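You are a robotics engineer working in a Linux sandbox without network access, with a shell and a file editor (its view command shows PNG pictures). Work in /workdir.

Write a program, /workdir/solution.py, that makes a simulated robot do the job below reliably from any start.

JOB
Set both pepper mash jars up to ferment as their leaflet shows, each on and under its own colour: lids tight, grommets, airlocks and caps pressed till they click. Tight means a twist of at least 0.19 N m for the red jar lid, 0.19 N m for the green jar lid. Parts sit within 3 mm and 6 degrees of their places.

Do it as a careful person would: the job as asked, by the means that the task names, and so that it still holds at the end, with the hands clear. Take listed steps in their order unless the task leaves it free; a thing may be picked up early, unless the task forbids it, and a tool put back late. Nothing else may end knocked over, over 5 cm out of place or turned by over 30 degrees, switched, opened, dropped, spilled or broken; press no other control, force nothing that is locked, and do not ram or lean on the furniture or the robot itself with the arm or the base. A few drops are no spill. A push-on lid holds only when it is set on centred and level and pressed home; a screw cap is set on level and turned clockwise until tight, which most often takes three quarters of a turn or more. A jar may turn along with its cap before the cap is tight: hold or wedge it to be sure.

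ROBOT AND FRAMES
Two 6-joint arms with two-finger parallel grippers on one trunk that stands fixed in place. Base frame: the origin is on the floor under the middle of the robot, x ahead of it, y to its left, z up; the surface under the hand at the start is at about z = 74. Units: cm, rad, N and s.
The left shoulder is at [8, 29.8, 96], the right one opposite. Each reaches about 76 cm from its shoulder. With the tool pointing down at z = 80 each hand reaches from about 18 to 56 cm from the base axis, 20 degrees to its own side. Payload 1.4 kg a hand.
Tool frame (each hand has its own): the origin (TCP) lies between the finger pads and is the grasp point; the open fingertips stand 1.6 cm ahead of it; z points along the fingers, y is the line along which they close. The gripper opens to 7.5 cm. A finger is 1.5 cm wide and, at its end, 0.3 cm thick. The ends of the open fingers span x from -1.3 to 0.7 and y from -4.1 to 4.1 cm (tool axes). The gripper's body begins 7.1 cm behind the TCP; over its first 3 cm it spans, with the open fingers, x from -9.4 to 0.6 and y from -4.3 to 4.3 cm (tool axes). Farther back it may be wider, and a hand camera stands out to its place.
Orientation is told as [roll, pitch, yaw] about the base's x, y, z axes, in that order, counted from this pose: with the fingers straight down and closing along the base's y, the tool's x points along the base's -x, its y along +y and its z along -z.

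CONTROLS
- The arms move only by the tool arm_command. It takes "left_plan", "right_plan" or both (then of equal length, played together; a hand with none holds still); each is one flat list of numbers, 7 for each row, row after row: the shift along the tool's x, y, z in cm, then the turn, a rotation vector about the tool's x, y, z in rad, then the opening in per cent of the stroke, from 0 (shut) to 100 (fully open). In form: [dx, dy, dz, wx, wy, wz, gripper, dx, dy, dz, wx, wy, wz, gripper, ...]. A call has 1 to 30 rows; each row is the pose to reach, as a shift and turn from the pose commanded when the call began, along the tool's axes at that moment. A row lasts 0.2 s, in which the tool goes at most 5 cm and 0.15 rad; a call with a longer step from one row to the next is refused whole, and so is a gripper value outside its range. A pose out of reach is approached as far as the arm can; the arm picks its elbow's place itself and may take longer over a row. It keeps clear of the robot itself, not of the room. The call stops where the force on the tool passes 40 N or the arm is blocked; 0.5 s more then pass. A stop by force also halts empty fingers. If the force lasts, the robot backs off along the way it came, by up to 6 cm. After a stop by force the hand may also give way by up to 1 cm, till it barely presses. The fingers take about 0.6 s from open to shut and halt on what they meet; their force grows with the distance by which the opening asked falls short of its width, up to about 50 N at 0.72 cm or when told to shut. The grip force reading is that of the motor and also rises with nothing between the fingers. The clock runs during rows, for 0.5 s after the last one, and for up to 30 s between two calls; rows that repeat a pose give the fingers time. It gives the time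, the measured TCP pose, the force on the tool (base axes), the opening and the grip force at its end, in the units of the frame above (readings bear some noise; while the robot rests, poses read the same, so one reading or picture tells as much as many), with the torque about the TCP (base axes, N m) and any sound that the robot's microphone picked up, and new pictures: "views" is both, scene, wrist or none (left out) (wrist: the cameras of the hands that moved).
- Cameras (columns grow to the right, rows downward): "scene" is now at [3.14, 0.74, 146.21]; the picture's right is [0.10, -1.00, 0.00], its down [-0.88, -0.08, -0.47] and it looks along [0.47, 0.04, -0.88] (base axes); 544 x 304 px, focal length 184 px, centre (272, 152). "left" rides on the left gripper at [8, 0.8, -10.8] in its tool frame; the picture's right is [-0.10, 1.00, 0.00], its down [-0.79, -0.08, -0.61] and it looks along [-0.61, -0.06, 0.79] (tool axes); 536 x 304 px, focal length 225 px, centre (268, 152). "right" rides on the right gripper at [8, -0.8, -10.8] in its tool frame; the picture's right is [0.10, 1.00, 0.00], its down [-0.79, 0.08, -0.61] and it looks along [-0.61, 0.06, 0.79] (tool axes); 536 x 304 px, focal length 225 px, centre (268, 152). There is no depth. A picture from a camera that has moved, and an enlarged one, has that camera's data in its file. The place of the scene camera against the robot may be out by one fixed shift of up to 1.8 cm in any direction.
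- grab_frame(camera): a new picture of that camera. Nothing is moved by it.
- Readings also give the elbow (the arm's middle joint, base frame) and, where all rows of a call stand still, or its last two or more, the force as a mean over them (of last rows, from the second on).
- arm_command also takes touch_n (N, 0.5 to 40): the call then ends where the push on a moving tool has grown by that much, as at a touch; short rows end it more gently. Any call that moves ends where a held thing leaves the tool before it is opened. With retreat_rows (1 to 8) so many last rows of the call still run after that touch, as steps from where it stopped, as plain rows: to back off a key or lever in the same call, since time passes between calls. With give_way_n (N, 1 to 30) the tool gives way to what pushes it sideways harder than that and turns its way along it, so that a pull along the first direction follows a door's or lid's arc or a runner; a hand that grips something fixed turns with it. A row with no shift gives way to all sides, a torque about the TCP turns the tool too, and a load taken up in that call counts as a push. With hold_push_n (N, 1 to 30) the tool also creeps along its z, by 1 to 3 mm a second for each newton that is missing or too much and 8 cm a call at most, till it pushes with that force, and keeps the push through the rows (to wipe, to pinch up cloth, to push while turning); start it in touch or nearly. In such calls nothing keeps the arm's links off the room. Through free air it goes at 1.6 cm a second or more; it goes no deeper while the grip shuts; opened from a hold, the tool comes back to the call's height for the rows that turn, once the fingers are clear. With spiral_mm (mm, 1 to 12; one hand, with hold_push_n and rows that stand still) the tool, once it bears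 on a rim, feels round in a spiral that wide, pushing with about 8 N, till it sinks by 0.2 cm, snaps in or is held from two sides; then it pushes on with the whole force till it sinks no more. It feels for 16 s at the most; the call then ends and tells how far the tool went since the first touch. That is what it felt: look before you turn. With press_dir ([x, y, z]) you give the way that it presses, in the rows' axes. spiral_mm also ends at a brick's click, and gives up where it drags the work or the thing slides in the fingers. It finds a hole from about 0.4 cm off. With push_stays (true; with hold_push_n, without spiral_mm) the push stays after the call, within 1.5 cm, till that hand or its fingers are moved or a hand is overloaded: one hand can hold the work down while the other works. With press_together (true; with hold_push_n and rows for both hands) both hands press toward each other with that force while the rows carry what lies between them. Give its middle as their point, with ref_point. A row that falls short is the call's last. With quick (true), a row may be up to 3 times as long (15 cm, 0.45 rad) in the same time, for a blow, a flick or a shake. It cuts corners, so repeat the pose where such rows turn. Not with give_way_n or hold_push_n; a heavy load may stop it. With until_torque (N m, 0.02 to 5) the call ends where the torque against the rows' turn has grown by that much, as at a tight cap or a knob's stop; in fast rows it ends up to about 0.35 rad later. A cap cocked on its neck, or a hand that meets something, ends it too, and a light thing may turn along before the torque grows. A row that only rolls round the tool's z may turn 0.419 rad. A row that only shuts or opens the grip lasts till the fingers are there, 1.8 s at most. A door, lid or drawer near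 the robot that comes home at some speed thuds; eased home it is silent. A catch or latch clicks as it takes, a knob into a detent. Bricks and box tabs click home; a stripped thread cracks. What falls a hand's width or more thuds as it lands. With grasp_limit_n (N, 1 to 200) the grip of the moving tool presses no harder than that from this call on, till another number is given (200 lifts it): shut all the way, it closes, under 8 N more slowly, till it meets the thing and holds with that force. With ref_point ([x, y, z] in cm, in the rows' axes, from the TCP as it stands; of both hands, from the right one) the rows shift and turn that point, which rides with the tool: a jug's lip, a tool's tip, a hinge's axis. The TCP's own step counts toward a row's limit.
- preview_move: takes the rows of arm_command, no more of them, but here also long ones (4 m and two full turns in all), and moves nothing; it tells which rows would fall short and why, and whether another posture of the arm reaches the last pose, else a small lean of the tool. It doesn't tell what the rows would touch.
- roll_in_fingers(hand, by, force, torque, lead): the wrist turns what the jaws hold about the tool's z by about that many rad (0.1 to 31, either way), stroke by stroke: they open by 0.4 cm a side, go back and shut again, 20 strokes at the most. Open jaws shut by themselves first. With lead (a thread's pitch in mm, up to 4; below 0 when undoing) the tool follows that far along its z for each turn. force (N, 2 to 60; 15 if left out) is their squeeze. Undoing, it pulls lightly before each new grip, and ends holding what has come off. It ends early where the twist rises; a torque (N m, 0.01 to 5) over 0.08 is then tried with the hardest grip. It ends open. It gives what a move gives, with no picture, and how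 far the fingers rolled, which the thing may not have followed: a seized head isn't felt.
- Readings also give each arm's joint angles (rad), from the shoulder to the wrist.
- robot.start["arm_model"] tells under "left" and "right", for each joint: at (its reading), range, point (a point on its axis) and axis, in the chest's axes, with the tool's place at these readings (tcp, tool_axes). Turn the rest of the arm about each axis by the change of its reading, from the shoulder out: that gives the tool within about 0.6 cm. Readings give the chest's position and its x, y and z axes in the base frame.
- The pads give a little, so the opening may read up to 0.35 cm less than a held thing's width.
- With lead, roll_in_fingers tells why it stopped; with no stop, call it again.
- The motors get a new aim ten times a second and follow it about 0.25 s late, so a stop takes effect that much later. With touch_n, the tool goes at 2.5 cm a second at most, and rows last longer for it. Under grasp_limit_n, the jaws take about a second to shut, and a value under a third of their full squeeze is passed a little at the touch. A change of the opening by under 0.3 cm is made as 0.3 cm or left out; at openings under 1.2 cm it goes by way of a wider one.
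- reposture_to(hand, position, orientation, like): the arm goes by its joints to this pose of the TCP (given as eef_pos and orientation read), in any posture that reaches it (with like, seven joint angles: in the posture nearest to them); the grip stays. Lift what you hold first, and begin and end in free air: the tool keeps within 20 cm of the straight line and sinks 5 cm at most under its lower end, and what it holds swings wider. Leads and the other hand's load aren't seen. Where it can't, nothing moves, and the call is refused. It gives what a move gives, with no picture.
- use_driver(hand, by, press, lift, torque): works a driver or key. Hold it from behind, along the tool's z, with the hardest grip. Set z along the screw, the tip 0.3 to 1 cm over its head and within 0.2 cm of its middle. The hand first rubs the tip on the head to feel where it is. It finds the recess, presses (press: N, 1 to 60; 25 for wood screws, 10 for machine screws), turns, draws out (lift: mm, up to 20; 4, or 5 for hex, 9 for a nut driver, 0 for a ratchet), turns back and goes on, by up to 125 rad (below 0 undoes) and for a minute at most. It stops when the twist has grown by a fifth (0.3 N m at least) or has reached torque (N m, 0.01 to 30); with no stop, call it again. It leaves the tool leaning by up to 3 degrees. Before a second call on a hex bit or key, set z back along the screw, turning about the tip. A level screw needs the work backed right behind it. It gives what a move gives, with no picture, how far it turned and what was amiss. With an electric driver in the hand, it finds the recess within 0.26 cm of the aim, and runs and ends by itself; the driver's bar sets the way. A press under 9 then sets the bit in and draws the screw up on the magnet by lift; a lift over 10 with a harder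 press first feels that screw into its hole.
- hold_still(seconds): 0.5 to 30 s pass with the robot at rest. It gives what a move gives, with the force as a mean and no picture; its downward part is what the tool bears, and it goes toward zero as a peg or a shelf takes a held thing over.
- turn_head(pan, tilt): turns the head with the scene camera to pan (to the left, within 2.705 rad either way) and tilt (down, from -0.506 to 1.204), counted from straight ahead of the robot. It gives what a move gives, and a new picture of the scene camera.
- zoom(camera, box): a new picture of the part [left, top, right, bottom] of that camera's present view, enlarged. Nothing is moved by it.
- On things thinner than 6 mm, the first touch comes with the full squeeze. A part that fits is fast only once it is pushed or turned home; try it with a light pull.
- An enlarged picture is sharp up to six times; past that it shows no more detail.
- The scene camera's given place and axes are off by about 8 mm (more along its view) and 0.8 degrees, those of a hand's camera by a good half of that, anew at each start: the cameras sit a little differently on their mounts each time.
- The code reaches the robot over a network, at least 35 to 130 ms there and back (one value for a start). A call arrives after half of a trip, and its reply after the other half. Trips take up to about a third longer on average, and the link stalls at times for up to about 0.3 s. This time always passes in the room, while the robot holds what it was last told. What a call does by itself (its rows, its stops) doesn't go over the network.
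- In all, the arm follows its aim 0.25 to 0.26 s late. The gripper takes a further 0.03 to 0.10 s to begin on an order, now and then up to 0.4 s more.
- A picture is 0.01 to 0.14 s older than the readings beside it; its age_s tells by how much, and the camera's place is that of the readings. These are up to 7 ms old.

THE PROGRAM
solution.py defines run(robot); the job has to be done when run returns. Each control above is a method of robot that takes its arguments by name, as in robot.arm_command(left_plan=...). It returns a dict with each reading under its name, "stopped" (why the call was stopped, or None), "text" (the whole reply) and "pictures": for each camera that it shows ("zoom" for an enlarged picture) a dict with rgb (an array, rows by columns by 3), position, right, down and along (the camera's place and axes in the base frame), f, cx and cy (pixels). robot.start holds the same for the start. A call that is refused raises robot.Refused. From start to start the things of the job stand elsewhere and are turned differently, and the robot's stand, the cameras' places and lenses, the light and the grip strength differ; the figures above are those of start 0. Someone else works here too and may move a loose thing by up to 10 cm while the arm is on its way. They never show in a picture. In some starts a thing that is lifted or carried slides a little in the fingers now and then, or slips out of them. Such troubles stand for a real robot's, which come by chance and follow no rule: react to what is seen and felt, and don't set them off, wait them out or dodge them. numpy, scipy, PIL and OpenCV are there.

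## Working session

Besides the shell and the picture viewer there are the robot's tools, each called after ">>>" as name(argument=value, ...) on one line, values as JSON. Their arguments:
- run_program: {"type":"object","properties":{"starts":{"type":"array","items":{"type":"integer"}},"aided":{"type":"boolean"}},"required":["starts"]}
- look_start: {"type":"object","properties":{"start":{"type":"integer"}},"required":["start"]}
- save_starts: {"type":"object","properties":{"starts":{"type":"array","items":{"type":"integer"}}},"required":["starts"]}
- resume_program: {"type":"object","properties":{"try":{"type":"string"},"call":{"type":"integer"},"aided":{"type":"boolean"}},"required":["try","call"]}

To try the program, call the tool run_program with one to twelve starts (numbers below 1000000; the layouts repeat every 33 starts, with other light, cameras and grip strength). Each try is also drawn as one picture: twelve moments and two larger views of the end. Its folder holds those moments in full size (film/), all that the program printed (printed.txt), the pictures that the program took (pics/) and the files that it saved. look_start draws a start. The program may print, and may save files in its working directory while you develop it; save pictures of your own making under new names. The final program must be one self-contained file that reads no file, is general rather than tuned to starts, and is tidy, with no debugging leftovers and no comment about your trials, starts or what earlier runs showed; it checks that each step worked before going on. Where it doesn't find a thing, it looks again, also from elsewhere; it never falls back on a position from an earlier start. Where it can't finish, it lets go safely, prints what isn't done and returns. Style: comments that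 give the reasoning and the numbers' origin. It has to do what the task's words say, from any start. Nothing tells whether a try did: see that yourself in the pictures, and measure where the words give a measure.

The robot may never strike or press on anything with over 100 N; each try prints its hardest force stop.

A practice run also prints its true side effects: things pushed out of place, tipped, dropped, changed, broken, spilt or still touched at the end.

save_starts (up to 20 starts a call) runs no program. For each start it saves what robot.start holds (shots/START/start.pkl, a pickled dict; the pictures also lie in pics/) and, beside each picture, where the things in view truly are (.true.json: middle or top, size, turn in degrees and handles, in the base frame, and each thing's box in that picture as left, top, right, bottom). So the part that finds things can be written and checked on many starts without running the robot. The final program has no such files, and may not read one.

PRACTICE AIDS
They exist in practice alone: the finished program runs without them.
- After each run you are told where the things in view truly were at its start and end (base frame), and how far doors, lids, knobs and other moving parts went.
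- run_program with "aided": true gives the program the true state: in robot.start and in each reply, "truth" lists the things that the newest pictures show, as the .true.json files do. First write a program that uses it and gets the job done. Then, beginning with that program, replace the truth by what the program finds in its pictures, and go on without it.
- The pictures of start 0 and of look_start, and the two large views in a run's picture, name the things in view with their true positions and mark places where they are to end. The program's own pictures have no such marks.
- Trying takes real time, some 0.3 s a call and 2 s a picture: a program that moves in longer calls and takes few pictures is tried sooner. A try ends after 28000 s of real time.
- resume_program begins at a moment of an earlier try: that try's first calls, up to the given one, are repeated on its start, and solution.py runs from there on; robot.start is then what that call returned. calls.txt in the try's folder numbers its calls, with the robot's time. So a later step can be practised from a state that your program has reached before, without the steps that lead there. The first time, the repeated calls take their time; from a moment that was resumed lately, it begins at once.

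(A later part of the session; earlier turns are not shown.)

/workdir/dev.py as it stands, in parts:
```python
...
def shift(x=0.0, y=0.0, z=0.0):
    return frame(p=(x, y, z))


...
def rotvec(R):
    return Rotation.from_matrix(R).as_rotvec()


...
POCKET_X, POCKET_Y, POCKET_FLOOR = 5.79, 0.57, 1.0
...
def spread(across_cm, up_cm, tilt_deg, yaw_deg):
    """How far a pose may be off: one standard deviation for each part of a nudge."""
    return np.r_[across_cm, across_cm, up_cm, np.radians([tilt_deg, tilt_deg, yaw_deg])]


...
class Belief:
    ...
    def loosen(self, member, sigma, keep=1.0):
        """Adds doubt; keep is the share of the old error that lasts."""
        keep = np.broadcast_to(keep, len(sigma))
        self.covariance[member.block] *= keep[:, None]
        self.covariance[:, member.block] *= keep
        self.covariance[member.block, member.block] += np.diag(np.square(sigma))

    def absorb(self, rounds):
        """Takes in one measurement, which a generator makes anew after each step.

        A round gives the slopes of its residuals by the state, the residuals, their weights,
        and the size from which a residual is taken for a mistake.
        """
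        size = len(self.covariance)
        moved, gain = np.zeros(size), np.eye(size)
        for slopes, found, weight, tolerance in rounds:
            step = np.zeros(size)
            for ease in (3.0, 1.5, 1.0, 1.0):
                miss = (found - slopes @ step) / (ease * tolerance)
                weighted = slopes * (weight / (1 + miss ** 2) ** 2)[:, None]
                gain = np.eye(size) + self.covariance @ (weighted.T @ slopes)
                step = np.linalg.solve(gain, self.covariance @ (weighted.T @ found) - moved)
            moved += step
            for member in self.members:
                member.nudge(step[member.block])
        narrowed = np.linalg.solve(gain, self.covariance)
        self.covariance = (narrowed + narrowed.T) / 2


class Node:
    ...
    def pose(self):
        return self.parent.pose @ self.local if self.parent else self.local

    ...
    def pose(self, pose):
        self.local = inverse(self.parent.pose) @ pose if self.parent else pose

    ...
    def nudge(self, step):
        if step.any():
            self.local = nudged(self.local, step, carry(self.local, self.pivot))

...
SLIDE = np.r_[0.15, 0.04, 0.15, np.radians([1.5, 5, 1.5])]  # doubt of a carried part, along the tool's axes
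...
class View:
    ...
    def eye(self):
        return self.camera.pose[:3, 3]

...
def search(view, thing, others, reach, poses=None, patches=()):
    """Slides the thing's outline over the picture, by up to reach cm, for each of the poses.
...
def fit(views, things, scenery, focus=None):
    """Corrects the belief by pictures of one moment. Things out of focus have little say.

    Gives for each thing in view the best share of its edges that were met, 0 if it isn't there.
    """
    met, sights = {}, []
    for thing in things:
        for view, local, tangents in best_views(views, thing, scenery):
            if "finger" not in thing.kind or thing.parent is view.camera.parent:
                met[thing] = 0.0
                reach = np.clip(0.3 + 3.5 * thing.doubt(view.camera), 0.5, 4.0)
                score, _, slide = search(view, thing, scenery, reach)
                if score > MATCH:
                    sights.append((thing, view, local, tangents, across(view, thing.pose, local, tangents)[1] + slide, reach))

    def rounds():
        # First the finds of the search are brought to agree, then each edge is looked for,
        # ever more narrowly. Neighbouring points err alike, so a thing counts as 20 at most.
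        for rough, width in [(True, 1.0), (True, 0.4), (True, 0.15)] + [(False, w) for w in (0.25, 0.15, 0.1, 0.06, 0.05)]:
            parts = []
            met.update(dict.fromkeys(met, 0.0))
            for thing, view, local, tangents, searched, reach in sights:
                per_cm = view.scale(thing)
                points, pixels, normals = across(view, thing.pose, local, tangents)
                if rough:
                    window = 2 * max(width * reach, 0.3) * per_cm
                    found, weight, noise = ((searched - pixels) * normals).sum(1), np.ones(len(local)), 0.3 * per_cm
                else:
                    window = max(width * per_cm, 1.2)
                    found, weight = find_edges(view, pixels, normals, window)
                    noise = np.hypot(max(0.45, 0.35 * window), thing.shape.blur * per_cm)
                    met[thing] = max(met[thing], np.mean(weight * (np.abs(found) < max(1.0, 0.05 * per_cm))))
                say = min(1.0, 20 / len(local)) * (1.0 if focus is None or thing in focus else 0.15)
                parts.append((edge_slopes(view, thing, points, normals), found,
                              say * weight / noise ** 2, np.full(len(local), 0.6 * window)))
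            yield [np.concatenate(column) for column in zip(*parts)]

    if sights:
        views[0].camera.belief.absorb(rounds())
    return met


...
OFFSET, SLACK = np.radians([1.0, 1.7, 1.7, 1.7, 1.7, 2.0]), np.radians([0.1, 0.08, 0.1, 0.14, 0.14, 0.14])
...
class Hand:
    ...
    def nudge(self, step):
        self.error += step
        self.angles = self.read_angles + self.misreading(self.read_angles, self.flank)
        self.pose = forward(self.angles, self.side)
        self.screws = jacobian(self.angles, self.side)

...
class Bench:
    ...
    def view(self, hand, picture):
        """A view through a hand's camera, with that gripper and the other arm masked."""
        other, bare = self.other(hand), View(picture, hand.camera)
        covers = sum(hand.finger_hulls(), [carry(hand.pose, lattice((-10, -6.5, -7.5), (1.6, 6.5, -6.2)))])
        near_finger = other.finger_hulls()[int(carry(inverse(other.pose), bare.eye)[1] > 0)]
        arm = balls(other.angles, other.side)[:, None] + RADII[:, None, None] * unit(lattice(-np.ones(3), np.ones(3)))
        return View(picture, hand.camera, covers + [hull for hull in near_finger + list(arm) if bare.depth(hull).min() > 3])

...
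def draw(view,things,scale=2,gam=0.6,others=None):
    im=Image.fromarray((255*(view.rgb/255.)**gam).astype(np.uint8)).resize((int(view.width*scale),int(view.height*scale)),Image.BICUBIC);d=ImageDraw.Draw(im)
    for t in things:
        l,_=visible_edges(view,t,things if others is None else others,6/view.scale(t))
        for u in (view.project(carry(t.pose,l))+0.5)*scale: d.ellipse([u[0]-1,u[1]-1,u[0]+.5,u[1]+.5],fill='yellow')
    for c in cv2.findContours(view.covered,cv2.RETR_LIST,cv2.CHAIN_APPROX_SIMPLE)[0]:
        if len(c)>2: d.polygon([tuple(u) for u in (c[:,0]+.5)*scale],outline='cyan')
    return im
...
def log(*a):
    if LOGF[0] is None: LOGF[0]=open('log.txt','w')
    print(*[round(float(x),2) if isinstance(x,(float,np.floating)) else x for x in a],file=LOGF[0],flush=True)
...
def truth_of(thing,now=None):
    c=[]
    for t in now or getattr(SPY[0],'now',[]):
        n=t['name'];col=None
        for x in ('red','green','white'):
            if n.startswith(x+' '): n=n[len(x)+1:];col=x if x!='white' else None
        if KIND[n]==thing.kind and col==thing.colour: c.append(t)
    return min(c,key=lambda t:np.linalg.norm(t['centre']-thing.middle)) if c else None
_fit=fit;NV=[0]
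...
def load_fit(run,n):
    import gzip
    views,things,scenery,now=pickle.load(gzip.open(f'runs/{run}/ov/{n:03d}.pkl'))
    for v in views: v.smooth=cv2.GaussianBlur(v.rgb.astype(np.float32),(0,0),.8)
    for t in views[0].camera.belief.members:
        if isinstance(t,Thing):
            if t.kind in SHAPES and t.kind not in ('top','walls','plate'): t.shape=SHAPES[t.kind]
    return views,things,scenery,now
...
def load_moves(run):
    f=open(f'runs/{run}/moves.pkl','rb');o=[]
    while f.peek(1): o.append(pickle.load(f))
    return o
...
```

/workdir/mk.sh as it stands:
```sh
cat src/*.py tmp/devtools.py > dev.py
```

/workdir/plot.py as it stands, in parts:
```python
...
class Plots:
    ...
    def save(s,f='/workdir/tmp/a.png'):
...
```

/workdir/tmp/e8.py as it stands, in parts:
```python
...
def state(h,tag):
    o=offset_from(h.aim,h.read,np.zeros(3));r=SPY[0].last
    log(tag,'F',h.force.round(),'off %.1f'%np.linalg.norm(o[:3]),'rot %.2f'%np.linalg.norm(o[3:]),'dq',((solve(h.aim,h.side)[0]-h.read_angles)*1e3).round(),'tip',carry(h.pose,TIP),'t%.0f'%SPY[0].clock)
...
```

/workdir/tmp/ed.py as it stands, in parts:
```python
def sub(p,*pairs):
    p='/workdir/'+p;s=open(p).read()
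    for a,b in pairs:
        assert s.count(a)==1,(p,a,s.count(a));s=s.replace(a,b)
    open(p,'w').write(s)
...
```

```bash
cd /workdir && cat tmp/ed.py && cat > tmp/x.py <<'EOF'
from ed import *
sub('src/d_belief.py',('''    def absorb(self, rounds):''','''    def state(self):
        return self.covariance.copy(), [dict(vars(member)) for member in self.members]

    def restore(self, state):
        self.covariance = state[0].copy()
        for member, values in zip(self.members, state[1]):
            vars(member).update(values)

    def absorb(self, rounds):'''))
sub('src/g_hand.py',('        self.error += step\n','        self.error = self.error + step\n'))
sub('src/e_vision.py',('''    Gives for each thing in view the best share of its edges that were met, 0 if it isn't there.
    """
    met, sights = {}, []
''','''    Gives for each thing in view and each camera the share of its edges that were met, 0 if it isn't there.
    """
    met, sights = {}, []
'''),('''                met[thing] = 0.0
''','''                met.setdefault(thing, {})[view.camera] = 0.0
'''),('''            met.update(dict.fromkeys(met, 0.0))
''',''),('''met[thing] = max(met[thing], np.mean(weight * (np.abs(found) < max(1.0, 0.05 * per_cm))))''','''met[thing][view.camera] = np.mean(weight * (np.abs(found) < max(1.0, 0.05 * per_cm)))'''),
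('''        views[0].camera.belief.absorb(rounds())
    return met
''','''        views[0].camera.belief.absorb(rounds())
    return {thing: np.array(list(shares.values())) for thing, shares in met.items()}
'''))
EOF
./py tmp/x.py && sh mk.sh && cat > tmp/so.py <<'EOF'
import sys,glob,pickle,re
from dev import *
from dev import _fit
from multiprocessing import Pool
def stack(t,known): return (stack(t.parent,known) if isinstance(t.parent,Thing) else [])+[p for p in known if p.parent is t and t.kind!='stand']+[t]
def cases(runs):
    for d in sorted(sum((glob.glob(f'runs/{r}_start*') for r in runs),[])):
        for l in open(d+'/log.txt'):
            m=re.match(r'== (\w+) (\w+)',l)
            if m: col,kind=m.groups()
            m=re.search(r'look t(\d+) est \[(.*?)\] z (\S+) tilt (\S+) \| true \[(.*?)\] z (\S+).*#(\d+) met (\S+) (\S+)',l)
            if m: yield d[5:],int(m[7]),col,kind,np.array(m[5].split(),float),float(m[6]),np.linalg.norm(np.array(m[2].split(),float)-np.array(m[5].split(),float))
HOST={'jar':'stand','weight':'jar','lid':'jar','grommet':'lid','airlock':'grommet','bell':'airlock','cap':'airlock'}
def job(a):
    run,n,col,kind,te,tz,e0=a
    views,things,scenery,now=load_fit(run,n);hand=views[0].camera.parent;B=hand.belief
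    host=[t for t in scenery if t.kind==HOST[kind] and t.colour in (col,None)][0]
    part=hand.held or min([t for t in scenery if t.kind==kind and t.colour in (col,None)],key=lambda t:np.linalg.norm(t.middle-host.middle))
    c=shift(POCKET_X*(1 if col=='green' else -1),POCKET_Y) if kind=='jar' else np.eye(4)
    focus=list(dict.fromkeys(stack(part,scenery)+stack(host,scenery)));root=stack(host,scenery)[0]
    def err(): return np.linalg.norm((part.middle-(host.pose@c)[:3,3])[:2]-te)
    prior=B.state();out=[];rnd=np.random.default_rng(0)
    for k in range(6):
        B.restore(prior)
        if k:
            for m,s in [(hand,np.r_[np.zeros(6),2*SLACK]),(root,spread(.3,0,0,2))]+([(part,1.5*SLIDE)] if hand.held else []):
                B.loosen(m,s)
                if k>1: m.nudge(s*rnd.normal(size=len(s)))
        m=_fit(views,things,scenery,focus)
        out.append((sum(m[t].sum() for t in focus if t in m),err(),m.get(part,np.zeros(1)).max(),m.get(root,np.zeros(1)).max(),m.get(host,np.zeros(1)).max()))
    return a,np.array(out)
if __name__=='__main__':
    C=list(cases(['026','027']));r=np.random.default_rng(1)
    bad=[c for c in C if c[-1]>.2];bad=[bad[i] for i in r.permutation(len(bad))[:40]];good=[C[i] for i in r.permutation(len(C))[:60]]
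    with Pool(2) as p: R=p.map(job,bad+good)
    pickle.dump(R,open('/tmp/so.pkl','wb'))
    for a,o in R[:40]:
        b=o[:,0].argmax();print(a[0][2:],a[1],a[3],'first',o[0],'| loose',o[1,:2],'| best',b,o[b])
    G=np.array([[o[0,1],o[1,1],o[o[:,0].argmax(),1],o[:,0].max()-o[0,0],o[0,3]] for a,o in R[40:]]);print(np.quantile(G,[0,.1,.5,.9,1],axis=0))
EOF
time ./py tmp/so.py
```

```text
def sub(p,*pairs):
    p='/workdir/'+p;s=open(p).read()
    for a,b in pairs:
        assert s.count(a)==1,(p,a,s.count(a));s=s.replace(a,b)
    open(p,'w').write(s)
def cut(p,a,b,new):
    p='/workdir/'+p;s=open(p).read();i=s.index(a);j=s.index(b,i) if b else len(s);open(p,'w').write(s[:i]+new+s[j:])
7_start17 64 weight first [2.95 0.47 0.81 0.48 0.34] | loose [3.72 0.1 ] | best 2 [3.75 0.1  0.81 0.74 0.49]
6_start14 68 lid first [5.68 0.21 0.94 0.81 0.5 ] | loose [5.64 0.2 ] | best 0 [5.68 0.21 0.94 0.81 0.5 ]
7_start17 107 lid first [4.73 0.37 0.78 0.67 0.41] | loose [4.81 0.39] | best 3 [4.86 0.37 0.91 0.64 0.46]
7_start44 151 bell first [5.7  0.23 0.   0.   0.75] | loose [5.67 0.23] | best 5 [7.04 0.23 0.   0.82 0.76]
7_start15 85 lid first [5.79 0.21 0.96 0.78 0.57] | loose [5.81 0.21] | best 1 [5.81 0.21 0.95 0.78 0.57]
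7_start17 85 lid first [4.76 0.35 0.93 0.54 0.4 ] | loose [4.78 0.29] | best 2 [4.85 0.28 0.88 0.69 0.38]
7_start17 128 lid first [5.03 0.34 0.97 0.67 0.4 ] | loose [5.1  0.35] | best 5 [5.14 0.34 0.91 0.73 0.43]
7_start17 88 lid first [4.51 0.33 0.8  0.54 0.29] | loose [4.91 0.3 ] | best 5 [4.96 0.3  0.87 0.74 0.45]
7_start17 101 lid first [4.77 0.4  0.84 0.67 0.34] | loose [4.82 0.4 ] | best 4 [5.07 0.38 0.92 0.66 0.4 ]
7_start17 65 weight first [2.95 0.4  0.72 0.47 0.32] | loose [3.84 0.15] | best 1 [3.84 0.15 0.73 0.74 0.51]
7_start17 103 lid first [4.79 0.41 0.85 0.68 0.4 ] | loose [4.79 0.38] | best 5 [4.89 0.35 0.9  0.68 0.43]
7_start9 80 lid first [4.81 0.22 0.94 0.69 0.3 ] | loose [4.82 0.21] | best 1 [4.82 0.21 0.95 0.68 0.31]
7_start17 97 lid first [4.75 0.37 0.82 0.64 0.41] | loose [4.87 0.36] | best 4 [4.96 0.35 0.86 0.65 0.41]
7_start16 15 jar first [2.21 0.23 0.46 0.79 0.79] | loose [2.32 0.22] | best 1 [2.32 0.22 0.47 0.84 0.84]
6_start14 63 lid first [5.66 0.22 0.9  0.8  0.54] | loose [5.69 0.23] | best 1 [5.69 0.23 0.93 0.79 0.53]
7_start15 81 lid first [5.48 0.23 0.96 0.73 0.45] | loose [5.43 0.22] | best 4 [5.48 0.2  0.94 0.76 0.38]
7_start17 105 lid first [4.82 0.3  0.83 0.62 0.41] | loose [4.78 0.3 ] | best 4 [4.99 0.29 0.88 0.62 0.41]
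7_start17 23 jar first [1.17 0.84 0.25 0.67 0.67] | loose [1.37 0.35] | best 5 [1.94 0.59 0.4  0.68 0.68]
7_start17 119 lid first [5.01 0.35 0.93 0.61 0.41] | loose [5.25 0.34] | best 1 [5.25 0.34 0.95 0.72 0.42]
7_start17 127 lid first [4.99 0.37 0.92 0.67 0.39] | loose [5.12 0.4 ] | best 5 [5.13 0.39 0.92 0.73 0.42]
7_start16 27 jar first [2.41 0.23 0.53 0.88 0.88] | loose [2.45 0.24] | best 1 [2.45 0.24 0.51 0.88 0.88]
7_start15 88 lid first [5.42 0.22 0.88 0.78 0.48] | loose [5.41 0.21] | best 4 [5.51 0.17 0.9  0.81 0.48]
7_start15 84 lid first [5.56 0.2  0.91 0.79 0.51] | loose [5.62 0.17] | best 4 [5.63 0.15 0.9  0.79 0.51]
7_start17 37 jar first [2.25 0.3  0.52 0.74 0.74] | loose [2.4 0.1] | best 1 [2.4  0.1  0.59 0.75 0.75]
7_start17 87 lid first [4.66 0.38 0.87 0.55 0.35] | loose [4.91 0.36] | best 5 [4.96 0.34 0.85 0.75 0.45]
7_start17 38 jar first [1.59 0.24 0.5  0.43 0.43] | loose [2.   0.19] | best 2 [2.63 0.11 0.78 0.74 0.74]
7_start17 108 lid first [4.97 0.42 0.81 0.67 0.44] | loose [4.9  0.41] | best 3 [4.99 0.38 0.91 0.64 0.46]
7_start17 131 lid first [5.1  0.4  0.9  0.72 0.42] | loose [5.1 0.4] | best 4 [5.1  0.38 0.9  0.67 0.41]
7_start9 73 lid first [4.66 0.2  0.91 0.67 0.27] | loose [4.7  0.21] | best 2 [4.83 0.22 0.95 0.64 0.31]
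7_start17 106 lid first [4.68 0.35 0.83 0.67 0.34] | loose [4.71 0.34] | best 3 [4.9  0.34 0.89 0.65 0.4 ]
7_start17 21 jar first [1.27 0.79 0.33 0.7  0.7 ] | loose [1.55 0.45] | best 1 [1.55 0.45 0.52 0.7  0.7 ]
6_start10 29 jar first [1.49 0.31 0.49 0.68 0.68] | loose [1.52 0.31] | best 1 [1.52 0.31 0.5  0.68 0.68]
7_start17 102 lid first [4.8  0.4  0.87 0.66 0.33] | loose [4.75 0.39] | best 4 [4.89 0.37 0.86 0.65 0.43]
7_start17 15 jar first [1.25 0.85 0.26 0.73 0.73] | loose [1.88 0.13] | best 1 [1.88 0.13 0.61 0.73 0.73]
7_start17 96 lid first [4.9  0.29 0.87 0.69 0.37] | loose [4.8  0.31] | best 4 [4.95 0.29 0.89 0.65 0.43]
7_start17 100 lid first [4.75 0.32 0.8  0.7  0.38] | loose [4.84 0.34] | best 2 [4.85 0.31 0.87 0.68 0.37]
7_start17 16 jar first [1.22 0.77 0.32 0.68 0.68] | loose [1.74 0.17] | best 5 [1.88 0.5  0.4  0.69 0.69]
7_start17 34 jar first [2.3  0.33 0.52 0.77 0.77] | loose [2.79 0.05] | best 1 [2.79 0.05 0.69 0.77 0.77]
7_start17 69 weight first [2.77 0.33 0.7  0.46 0.45] | loose [3.58 0.08] | best 1 [3.58 0.08 0.69 0.75 0.53]
7_start17 95 lid first [4.81 0.38 0.81 0.64 0.43] | loose [4.86 0.38] | best 2 [4.88 0.36 0.83 0.78 0.36]
[[0.01 0.01 0.01 0.   0.  ]
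 [0.02 0.01 0.01 0.   0.  ]
 [0.06 0.06 0.06 0.06 0.77]
 [0.13 0.12 0.12 0.28 0.88]
 [0.3  0.21 0.21 0.71 0.92]]
real	2m18.216s
user	4m24.491s
sys	0m1.535s
```

```bash
cd /workdir && cat > tmp/so2.py <<'EOF'
import sys
from dev import *
from dev import _fit
sys.path.insert(0,'tmp')
from so import stack
run,n=sys.argv[1],int(sys.argv[2])
views,things,scenery,now=load_fit(run,n);hand=views[0].camera.parent;B=hand.belief
part=hand.held;host=[t for t in scenery if t.name==sys.argv[3]][0];focus=[part]+stack(host,scenery);root=stack(host,scenery)[0]
for m,s in [(hand,np.r_[np.zeros(6),2*SLACK]),(root,spread(.3,0,0,2)),(part,1.5*SLIDE)]: B.loosen(m,s)
m=_fit(views,things,scenery,focus)
print({t.name:m[t].round(2) for t in focus if t in m})
for t in scenery:
    if isinstance(t.parent,Thing) or t is root or t is part:
        tr=truth_of(t,now);print(t.name,t.middle,tr and (t.middle-tr['centre']),'local',t.local[:3,3],np.degrees(rotvec(t.local[:3,:3])),tr and tr['yaw'])
ims=[draw(v,things,2.2,others=scenery) for v in views[:2]]
o=Image.new('RGB',(ims[0].width,2*ims[0].height))
for k,i in enumerate(ims): o.paste(i,(0,k*ims[0].height))
o.save('tmp/a.png')
EOF
./py tmp/so2.py 027_start17 119 "red jar"
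```

```text
{'red lid': array([0.95, 0.9 ], dtype=float32), 'stand': array([0.72, 0.46], dtype=float32), 'weight': array([0.74, 0.64], dtype=float32), 'red jar': array([0.42, 0.42], dtype=float32)}
stand [57.44  8.8  75.56] [ 0.94  0.4  -0.04] local [58.12  9.69 73.99] [-0.04 -0.06 87.55] 87.0
red lid [56.87  2.84 86.38] [ 0.77  0.44 -0.02] local [ 0.64 -0.02  1.97] [ -45.48 -139.24   13.88] 150.0
red jar [56.71  3.08 79.77] [ 1.11  0.48 -0.03] local [-5.74  0.55  1.21] [ -0.   0. -90.] 174.0
green jar [57.02 14.65 79.77] [ 0.82  0.35 -0.03] local [5.84 0.59 1.21] [ -0.01  -0.   -90.06] 86.0
weight [56.71 14.86 82.12] [0.71 0.46 0.02] local [-0.31  0.2   5.85] [  0.    -0.   -66.05] 146.0
weight [56.55  3.07 82.16] [0.85 0.47 0.06] local [-0.15 -0.02  5.9 ] [ 0.01  0.01 18.  ] -112.0
```

View /workdir/tmp/a.png

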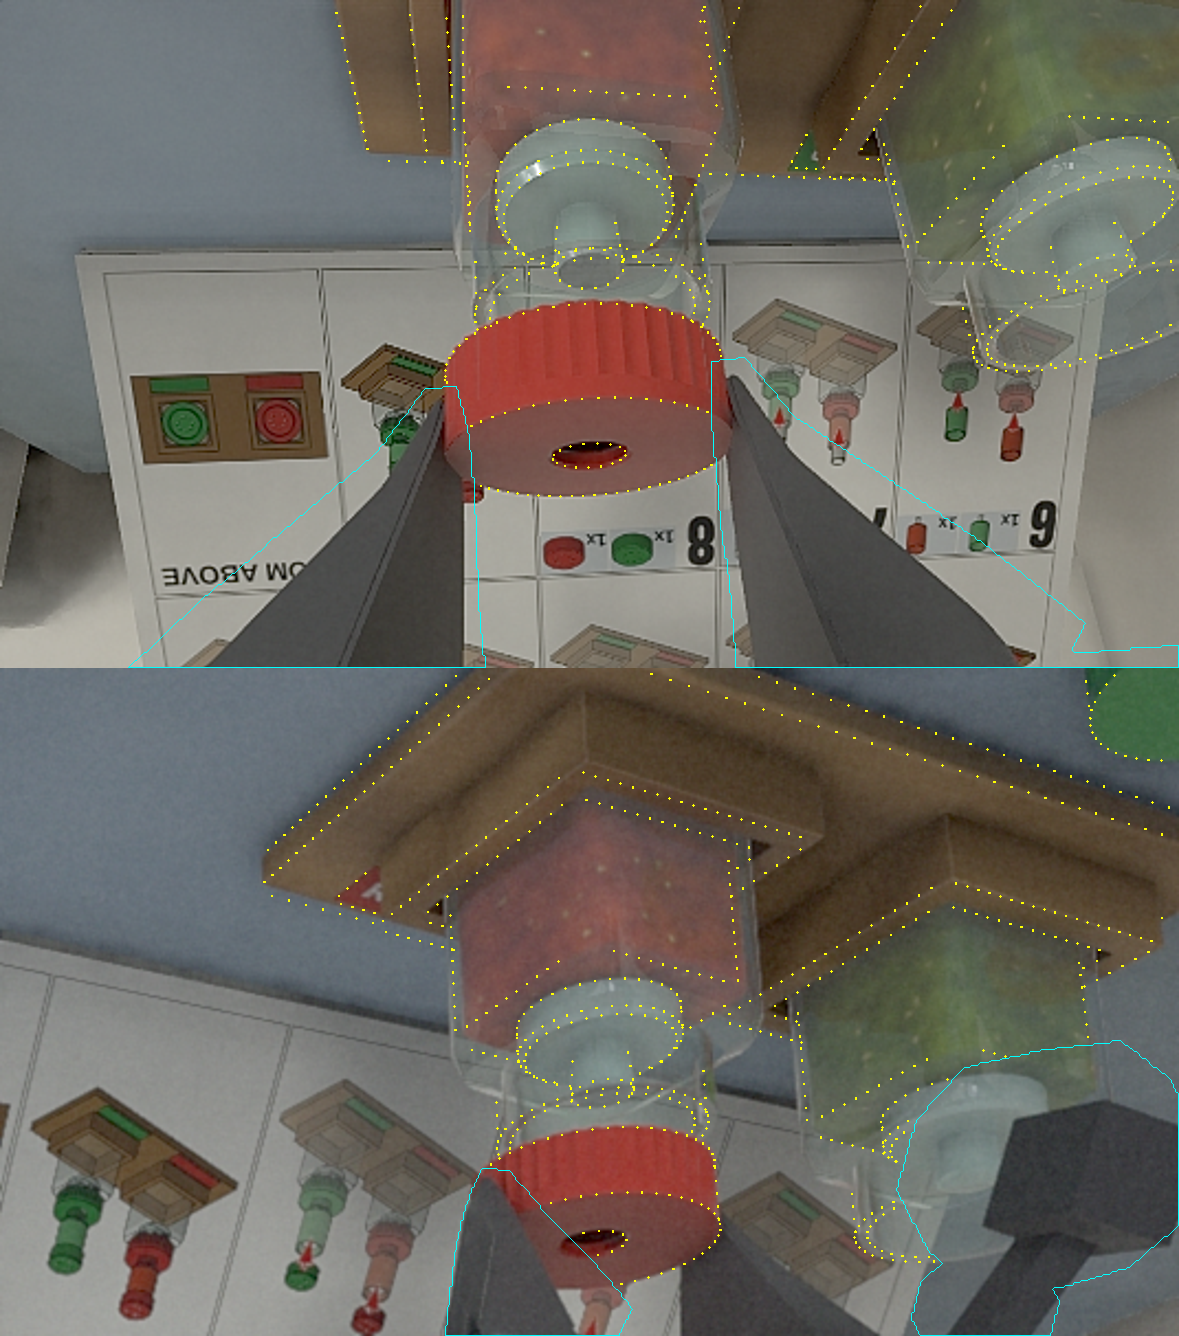

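```bash
cd /workdir && cat > tmp/so3.py <<'EOF'
import sys,glob,pickle,re
from dev import *
from dev import _fit
sys.path.insert(0,'tmp')
from so import stack,cases,HOST
from multiprocessing import Pool
def job(a):
    run,n,col,kind,te,tz,e0=a
    views,things,scenery,now=load_fit(run,n);hand=views[0].camera.parent;B=hand.belief
    host=[t for t in scenery if t.kind==HOST[kind] and t.colour in (col,None)][0]
    part=hand.held or min([t for t in scenery if t.kind==kind and t.colour in (col,None)],key=lambda t:np.linalg.norm(t.middle-host.middle))
    c=shift(POCKET_X*(1 if col=='green' else -1),POCKET_Y) if kind=='jar' else np.eye(4)
    focus=list(dict.fromkeys(stack(part,scenery)+stack(host,scenery)));root=stack(host,scenery)[0]
    def err(): return np.linalg.norm((part.middle-(host.pose@c)[:3,3])[:2]-te)
    prior=B.state();out=[];W=[t for t in scenery if t.kind=='weight' and isinstance(t.parent,Thing) and t is not part]
    for k in range(4):
        B.restore(prior)
        if k>=2:
            for m,s in [(hand,np.r_[np.zeros(6),2*SLACK]),(root,spread(.3,0,0,2))]+([(part,1.5*SLIDE)] if hand.held else [])+[(w,spread(.25,.05,0,0)) for w in W]: B.loosen(m,s)
        m=_fit(views,[t for t in things if k%2==0 or t not in W],scenery,focus)
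        out.append((sum(m[t].sum() for t in focus if t in m and t not in W),err()))
    return a,np.array(out)
if __name__=='__main__':
    C=list(cases(['026','027']));r=np.random.default_rng(1)
    bad=[c for c in C if c[-1]>.2];bad=[bad[i] for i in r.permutation(len(bad))[:50]];good=[C[i] for i in r.permutation(len(C)) if C[i][-1]<=.2][:200]
    with Pool(2) as p: R=p.map(job,bad+good)
    pickle.dump(R,open('/tmp/so.pkl','wb'))
    for name,S in (('bad',R[:50]),('good',R[50:])):
      for kind in HOST:
        O=np.array([o for a,o in S if a[3]==kind])
        if len(O):
            E=np.c_[O[:,:,1],np.where(O[:,2,0]>O[:,0,0]+.1,O[:,2,1],O[:,0,1]),np.where(O[:,3,0]>O[:,1,0]+.1,O[:,3,1],O[:,1,1])]
            print(name,kind,len(O),'rms',np.sqrt((E**2).mean(0)).round(3)*100,'max',E.max(0))
EOF
time ./py tmp/so3.py
```

```text
bad jar 14 rms [61.  61.  27.6 27.6 27.5 27.5] max [0.85 0.85 0.51 0.51 0.51 0.51]
bad weight 4 rms [36.9 36.9 16.1 16.2 15.7 15.7] max [0.47 0.47 0.26 0.26 0.25 0.25]
bad lid 31 rms [32.2 30.6 12.6 13.  12.8 12.7] max [0.42 0.41 0.22 0.26 0.22 0.21]
bad bell 1 rms [22.6 22.6 22.6 22.6 22.6 22.6] max [0.23 0.23 0.23 0.23 0.23 0.23]
good jar 20 rms [10.8 10.8 10.  10.  10.5 10.5] max [0.19 0.19 0.18 0.18 0.19 0.19]
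good weight 39 rms [9.3 9.3 9.4 9.4 9.  9.1] max [0.17 0.17 0.19 0.19 0.17 0.17]
good lid 48 rms [7.3 7.8 6.6 9.5 6.  7.4] max [0.19 0.2  0.26 0.45 0.19 0.32]
good grommet 33 rms [5.6 5.5 5.2 5.1 5.5 5.5] max [0.1  0.1  0.09 0.09 0.1  0.1 ]
good airlock 17 rms [6.3 6.2 6.2 6.2 6.2 6.4] max [0.1  0.1  0.11 0.11 0.1  0.11]
good bell 18 rms [9.  9.  9.1 9.1 9.1 9.1] max [0.15 0.15 0.15 0.15 0.15 0.15]
good cap 25 rms [5.4 5.3 5.3 5.3 5.4 5.3] max [0.1  0.1  0.09 0.09 0.1  0.1 ]
real	3m40.021s
user	7m3.394s
sys	0m2.187s
```

```bash
cd /workdir && python3 - <<'EOF'
import glob,re
for d in sorted(glob.glob('runs/027_start*')):
    L=open(d+'/log.txt').read().split('\n')
    for i,l in enumerate(L):
        if 'before release' in l:
            j=max(k for k in range(i) if 'at seat' in L[k])
            f=lambda s:re.sub(r'\s+',' ',re.sub(r't\d+ |tilt \S+|#.*|est |look|before release|\| ','',s))
            print(d[14:],L[j].split()[2][0]+L[j].split()[4],f(L[i-2]).split('true')[0],f(L[i-1]),'->',f(L[i]).split('true')[1],'|',f(L[i+1]))
EOF
```

```text
14 l20  [ 0.06 -0.01] z 6.83   sunk(aim 0, 0) True [ 0.06 -0.01] z 6.83  ->  [0.2 0. ] z 6.60  |  [-0.05 -0.07] z 5.94 true [ 0. -0.1] z 5.80 
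14 r39  [0.01 0.02] z 7.25   sunk(aim 0, 1) True [-0.06 0. ] z 6.98  ->  [-0.2 0. ] z 6.90  |  [-0.06 -0.14] z 5.90 true [-0.1 -0.2] z 5.80 
15 l30  [ 0.03 -0.01] z 6.83   sunk(aim 0, 1) True [-0.06 0.05] z 6.36  ->  [-0.1 0. ] z 6.30  |  [-0.06 -0.01] z 5.90 true [0. 0.] z 5.80 
15 l46  [0. 0.03] z 7.19   sunk(aim 6, 1) True [-0.05 0.02] z 7.01  ->  [0. 0.2] z 6.90  |  [-0.07 0.05] z 5.89 true [0. 0.2] z 5.80 
16 r49  [0.14 0.04] z 7.82   sunk(aim 0, 6) False [-0.09 -0.13] z 6.88  ->  [-0.2 -0.2] z 6.70  |  [-0.14 -0.14] z 5.90 true [-0.2 -0.1] z 5.80 
16 l44  [0.02 0.02] z 6.83   sunk(aim 1, 0) True [0.04 0.03] z 6.84  ->  [0. 0.1] z 6.70  |  [0.04 0.03] z 5.92 true [0. 0.1] z 5.80 
17 r39  [-0.12 -0.07] z 7.23   sunk(aim 10, 0) True [-0.12 -0.05] z 6.97  ->  [0.2 0. ] z 6.80  |  [-0.17 -0.06] z 5.94 true [0.1 0. ] z 5.80 
17 l30  [ 0.11 -0.06] z 7.14   sunk(aim 0, 6) False [-0.31 0.14] z 6.36  ->  [-0.2 0. ] z 6.10  |  [-0.33 0.15] z 5.98 true [-0.2 0.1] z 5.80 
18 l40  [0.02 0.03] z 7.15   sunk(aim 1, 1) True [-0.03 0.05] z 6.80  ->  [-0.1 0. ] z 6.70  |  [-0.09 0.14] z 5.87 true [-0.2 0.1] z 5.80 
18 r39  [0.01 0.01] z 6.98   sunk(aim 0, 0) True [0.01 0.01] z 6.98  ->  [0.1 0.1] z 6.80  |  [0.03 0.02] z 5.91 true [0.1 0.1] z 5.80 
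19 l19  [ 0.07 -0.02] z 6.87   sunk(aim 0, 1) True [-0.1 0.03] z 6.53  ->  [0. 0.1] z 6.30  |  [-0.1 0.01] z 5.97 true [0. 0.] z 5.80 
19 l45  [ 0.05 -0.03] z 7.13   sunk(aim 0, 1) True [-0.04 0.02] z 6.90  ->  [0.1 0. ] z 6.70  |  [-0.02 0.04] z 5.95 true [0.1 0.1] z 5.80 
33 l20  [ 0.05 -0.03] z 6.95   sunk(aim 0, 1) True [-0.15 0.06] z 6.45  ->  [0. 0.] z 6.30  |  [-0.16 0.06] z 5.96 true [-0.1 0. ] z 5.80 
33 l45  [ 0.05 -0.04] z 7.33   sunk(aim 4, 4) True [-0.21 0.06] z 6.77  ->  [-0.1 0. ] z 6.60  |  [-0.22 0.06] z 5.94 true [-0.1 0. ] z 5.80 
34 l19  [ 0.1 -0.04] z 6.83   sunk(aim 0, 1) True [-0.11 -0.01] z 6.31  ->  [-0.2 0. ] z 6.20  |  [-0.11 0. ] z 5.94 true [-0.2 0. ] z 5.80 
34 l25  [ 0.05 -0.04] z 6.87   sunk(aim 0, 1) True [-0.07 0.03] z 6.48  ->  [-0.1 0. ] z 6.30  |  [-0.11 0.03] z 5.93 true [-0.1 0. ] z 5.80 
35 l30  [ 0.06 -0.01] z 6.96   sunk(aim 0, 1) True [-0.09 0.05] z 6.73  ->  [0. 0.] z 6.60  |  [-0.08 0.01] z 5.94 true [0. 0.] z 5.80 
35 l30  [-0.07 0.01] z 6.78   sunk(aim 4, 0) True [ 0.03 -0.03] z 6.84  ->  [0. 0.] z 6.70  |  [0.06 0.02] z 5.92 true [0.1 0.1] z 5.80 
40 l20  [ 0.18 -0.03] z 6.78   sunk(aim 0, 1) True [0.06 0.01] z 6.37  ->  [0. 0.] z 6.20  |  [ 0. -0.02] z 5.92 true [0. 0.] z 5.80 
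40 l29  [ 0.07 -0.02] z 6.97   sunk(aim 0, 1) True [-0.02 0.04] z 6.62  ->  [-0.1 0.1] z 6.50  |  [-0.09 0.04] z 5.87 true [-0.2 0.1] z 5.80 
44 l35  [ 0.04 -0.04] z 7.33   sunk(aim 0, 3) False [-0.29 0.09] z 6.80  ->  [-0.2 0. ] z 6.70  |  [-0.31 0.09] z 5.93 true [-0.3 0. ] z 5.80 
44 l52  [-0.03 -0.01] z 7.53   sunk(aim 2, 6) False [-0.26 0.12] z 6.92  ->  [-0.2 0.1] z 6.80  |  [-0.27 0.11] z 5.87 true [-0.3 0.1] z 5.80 
9 r44  [-0.01 -0.05] z 7.04   sunk(aim 2, 0) True [-0.04 0.01] z 7.07  ->  [0. 0.] z 6.80  |  [-0.04 0.03] z 5.95 true [0. 0.1] z 5.80 
9 r30  [0.03 0.03] z 6.94   sunk(aim 0, 2) False [-0.33 -0.1 ] z 6.32  ->  [-0.2 -0.1] z 6.10  |  [-0.24 -0.13] z 5.94 true [ 0. -0.1] z 5.80 
```

```bash
cd /workdir && cat > tmp/wt.py <<'EOF'
import sys,glob,re,gzip,pickle
from dev import *
from multiprocessing import Pool
def job(d):
    marks=[];cur=None;last=0
    for l in open(d+'/log.txt'):
        m=re.match(r'== (\w+) (\w+)',l)
        if m:
            if cur and last: marks.append((cur,last))
            cur=m[1][0]+m[2][:3]
        m=re.search(r'#(\d+) met',l)
        if m: last=int(m[1])
    marks.append((cur,last));out={'red':[],'green':[]}
    for name,n in marks:
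        now=pickle.load(gzip.open(f'{d}/ov/{n:03d}.pkl'))[3]
        for c in out:
            j=[t for t in now if t['name']==c+' mash jar']
            w=[t for t in now if 'weight' in t['name'] and j and np.hypot(*(np.array(t['centre'])-j[0]['centre'])[:2])<1]
            if w:
                o=np.rint(10*(np.array(w[0]['centre'])-j[0]['centre'])[:2]).astype(int).tolist()
                if not out[c] or out[c][-1][1]!=o: out[c].append((name,o))
    return d[5:]+'\n'+'\n'.join('   '+c[0]+' '+' '.join('%s%d,%d'%(a,*b) for a,b in v) for c,v in out.items())
with Pool(2) as p: print('\n'.join(p.map(job,sorted(glob.glob(f'runs/{sys.argv[1]}_start*')))))
EOF
./py tmp/wt.py 027
```

```text
027_start14
   r rwei0,-1 rair-1,-1
   g gwei-1,-2 ggro-1,-3 gair-1,-2
027_start15
   r rwei0,0 glid-1,0
   g gwei0,2 glid0,1 ggro1,1 gair0,1
027_start16
   r rwei-2,-1 rlid-2,-2 glid-2,-1 rair-2,-2
   g gwei0,1 glid0,0
027_start17
   r rwei1,0 rlid2,0 rair2,1
   g gwei-2,1 glid-1,1 ggro0,0 gair-1,0
027_start18
   r rwei-2,1 rlid-1,2 glid-2,2
   g gwei1,1 glid1,0 ggro0,0 gcap-1,0
027_start19
   r rwei0,0 rlid-1,0 glid0,0 rgro-1,0
   g gwei1,1 glid2,1
027_start33
   r rwei-1,0 gwei0,0 rlid1,0
   g gwei-1,0 glid-2,1 rgro-2,0
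027_start34
   r rwei-2,0 rlid-1,0 ggro-2,0
   g gwei-1,0 glid-2,2
027_start35
   r rwei0,0 rlid-2,0 rair-3,0
   g gwei1,1 rlid1,0 glid-1,0 rair0,0 gcap-1,1
027_start40
   r rwei0,0 rlid-1,-1
   g gwei-2,1 gair-2,0
027_start44
   r rwei-3,0 rlid-2,0 rgro-2,1 rair-3,1 gair-3,0 rcap-2,1
   g gwei-3,1 glid2,1 ggro1,2 rcap2,2 gcap1,2
027_start9
   r rwei0,1 rlid0,0 rgro1,0
   g gwei0,-1 glid-1,-1 gair-2,-1
```

```bash
cd /workdir && cat > tmp/wt2.py <<'EOF'
import sys,glob,re,gzip,pickle
from dev import *
run,c=sys.argv[1:3];on=False;M=load_moves(run)
for l in open(f'runs/{run}/log.txt'):
    if l.startswith('=='): on=l.startswith(f'== {c} lid')
    m=re.search(r'#(\d+) met',l)
    if on and 'at seat' in l: print(l.strip())
    if on and m:
        n=int(m[1]);now=pickle.load(gzip.open(f'runs/{run}/ov/{n:03d}.pkl'))[3]
        j=[t for t in now if t['name']==c+' mash jar'][0];s=[t for t in now if t['name']=='jar stand'][0]
        w=[t for t in now if 'weight' in t['name'] and np.hypot(*(np.array(t['centre'])-j['centre'])[:2])<1]
        mv=[x for x in M if x['n']==n and 'screw' in x['who'] and x['held']=='lid']
        print(n,'jar',j['centre'],j['yaw'],j['tilt'],'stand',s['centre'][:2],s['yaw'],'w',w and (w[0]['centre'],w[0]['yaw'],w[0]['tilt']),'F',' '.join('%d,%d,%d'%tuple(x['F']) for x in mv[::2]))
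EOF
./py tmp/wt2.py 027_start44 green; ./py tmp/wt2.py 027_start35 red
```

```text
at seat left lean 45 gap 5.48 stroke 24 r 65
72 jar [62.5, -0.2, 79.8] -82.0 0 stand [61.2, 5.5] -83.0 w ([62.2, -0.1, 82.1], -27.0, 0) F 
73 jar [62.5, -0.2, 79.8] -82.0 0 stand [61.2, 5.5] -83.0 w ([62.2, -0.1, 82.1], -27.0, 0) F 
74 jar [62.5, -0.2, 79.8] -82.0 0 stand [61.2, 5.5] -83.0 w ([62.2, -0.1, 82.1], -27.0, 0) F 8,-4,7 -2,0,9
75 jar [62.5, -0.1, 79.8] -83.0 0 stand [61.2, 5.5] -83.0 w ([62.3, 0.0, 82.1], -28.0, 0) F 5,-4,6 -10,4,8
76 jar [62.5, -0.1, 79.8] -83.0 0 stand [61.2, 5.5] -83.0 w ([62.3, 0.0, 82.1], -28.0, 0) F -1,1,8 -8,3,9
77 jar [62.5, -0.1, 79.8] -84.0 0 stand [61.2, 5.5] -83.0 w ([62.3, 0.0, 82.1], -29.0, 0) F 5,-2,7 -1,0,9
78 jar [62.5, -0.1, 79.8] -84.0 0 stand [61.2, 5.5] -83.0 w ([62.4, 0.0, 82.1], -29.0, 0) F 0,-1,7 -8,2,7
79 jar [62.5, -0.1, 79.8] -85.0 0 stand [61.2, 5.5] -83.0 w ([62.4, -0.1, 82.1], -30.0, 0) F 2,-1,7 -9,4,8
80 jar [62.5, -0.1, 79.8] -85.0 0 stand [61.2, 5.5] -83.0 w ([62.4, -0.1, 82.1], -30.0, 0) F 0,0,6 -10,4,8
81 jar [62.5, -0.2, 79.8] -85.0 0 stand [61.2, 5.5] -83.0 w ([62.4, -0.1, 82.1], -30.0, 0) F -1,0,8 -7,2,8
82 jar [62.5, -0.2, 79.8] -85.0 0 stand [61.2, 5.5] -83.0 w ([62.4, -0.1, 82.1], -30.0, 0) F 7,-4,7 -7,3,8
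83 jar [62.5, -0.2, 79.8] -85.0 0 stand [61.2, 5.5] -83.0 w ([62.4, -0.1, 82.1], -30.0, 0) F 0,-1,6 -3,1,7
84 jar [62.5, -0.2, 79.8] -85.0 0 stand [61.2, 5.5] -83.0 w ([62.4, -0.2, 82.1], -30.0, 0) F -2,0,8 -9,4,8
85 jar [62.5, -0.2, 79.8] -86.0 0 stand [61.2, 5.5] -83.0 w ([62.4, -0.2, 82.1], -31.0, 0) F 9,-5,7 -8,4,8
86 jar [62.5, -0.2, 79.8] -86.0 0 stand [61.2, 5.5] -83.0 w ([62.4, -0.1, 82.1], -31.0, 0) F 4,-3,9 -9,4,8
87 jar [62.5, -0.2, 79.8] -86.0 0 stand [61.2, 5.5] -83.0 w ([62.4, -0.1, 82.1], -31.0, 0) F 7,-4,7 -1,0,7
88 jar [62.5, -0.2, 79.8] -86.0 0 stand [61.2, 5.5] -83.0 w ([62.4, -0.2, 82.1], -31.0, 0) F 0,0,7 -11,5,9
89 jar [62.6, -0.2, 79.8] -85.0 0 stand [61.2, 5.5] -83.0 w ([62.6, -0.1, 82.1], -30.0, 0) F 9,-6,6 -4,2,7
90 jar [62.5, -0.2, 79.8] -86.0 0 stand [61.2, 5.5] -83.0 w ([62.5, -0.1, 82.1], -31.0, 0) F 7,-4,7 -11,5,9
91 jar [62.5, -0.2, 79.8] -86.0 0 stand [61.2, 5.5] -83.0 w ([62.6, -0.1, 82.1], -31.0, 0) F 9,-6,6 -7,3,8
92 jar [62.5, -0.2, 79.8] -85.0 0 stand [61.2, 5.5] -83.0 w ([62.7, -0.1, 82.1], -30.0, 0) F 8,-5,7 -8,3,8
93 jar [62.6, -0.2, 79.8] -85.0 0 stand [61.2, 5.5] -83.0 w ([62.7, -0.1, 82.1], -30.0, 0) F 7,-4,8 0,0,9
94 jar [62.6, -0.2, 79.8] -85.0 0 stand [61.2, 5.5] -83.0 w ([62.7, -0.1, 82.1], -30.0, 0) F 4,-3,7 -7,3,8
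95 jar [62.5, -0.2, 79.8] -85.0 0 stand [61.2, 5.5] -83.0 w ([62.7, -0.1, 82.1], -30.0, 0) F 1,-1,6 -3,1,8
96 jar [62.5, -0.2, 79.8] -85.0 0 stand [61.2, 5.5] -83.0 w ([62.6, -0.1, 82.1], -30.0, 0) F 9,-5,7 -9,3,7
97 jar [62.5, -0.2, 79.8] -86.0 0 stand [61.2, 5.5] -83.0 w ([62.7, -0.1, 82.1], -30.0, 0) F 6,-5,7 3,-3,7
98 jar [62.5, -0.2, 79.8] -86.0 0 stand [61.2, 5.5] -83.0 w ([62.7, -0.1, 82.1], -31.0, 0) F 
at seat left lean 20 gap 5.49 stroke 108 r 51
64 jar [55.9, 20.7, 79.8] 0.0 0 stand [55.4, 15.0] -90.0 w ([55.9, 20.7, 82.1], 180.0, 0) F 
65 jar [55.9, 20.7, 79.8] 0.0 0 stand [55.4, 15.0] -90.0 w ([55.9, 20.7, 82.1], 180.0, 0) F 
66 jar [55.9, 20.7, 79.8] 0.0 0 stand [55.4, 15.0] -90.0 w ([55.9, 20.7, 82.1], 180.0, 0) F 6,-2,9 4,-1,7 3,-1,8 -7,1,6 -8,1,8 -6,1,6 -6,0,8
67 jar [55.9, 20.8, 79.8] -1.0 0 stand [55.4, 15.0] -90.0 w ([55.7, 20.8, 82.1], 178.0, 0) F 4,-1,9 4,-1,8 -1,0,7 -2,0,7 -5,0,6 0,0,8 -4,0,9
68 jar [56.0, 20.8, 79.8] -3.0 0 stand [55.4, 15.0] -90.0 w ([55.8, 20.8, 82.1], 177.0, 0) F 4,-2,7 5,-2,9 4,0,8 0,0,5 -6,1,7 -8,1,8 -9,1,7
69 jar [56.0, 20.8, 79.8] -3.0 0 stand [55.4, 15.0] -90.0 w ([55.8, 20.8, 82.1], 177.0, 0) F 4,-1,8 7,-1,8 6,-1,8 4,0,10 -5,0,7 -7,1,7 -6,0,8
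70 jar [56.0, 20.8, 79.8] -3.0 0 stand [55.4, 15.0] -90.0 w ([55.8, 20.8, 82.1], 177.0, 0) F 6,-2,8 6,-1,8 2,0,8 -1,0,7 1,0,9 -5,0,7 -8,1,8
71 jar [56.0, 20.8, 79.8] -3.0 0 stand [55.4, 15.0] -90.0 w ([55.8, 20.8, 82.1], 177.0, 0) F 4,-1,8 -1,0,8
72 jar [56.0, 20.8, 79.8] -3.0 0 stand [55.4, 15.0] -90.0 w ([55.8, 20.8, 82.1], 177.0, 0) F 
```

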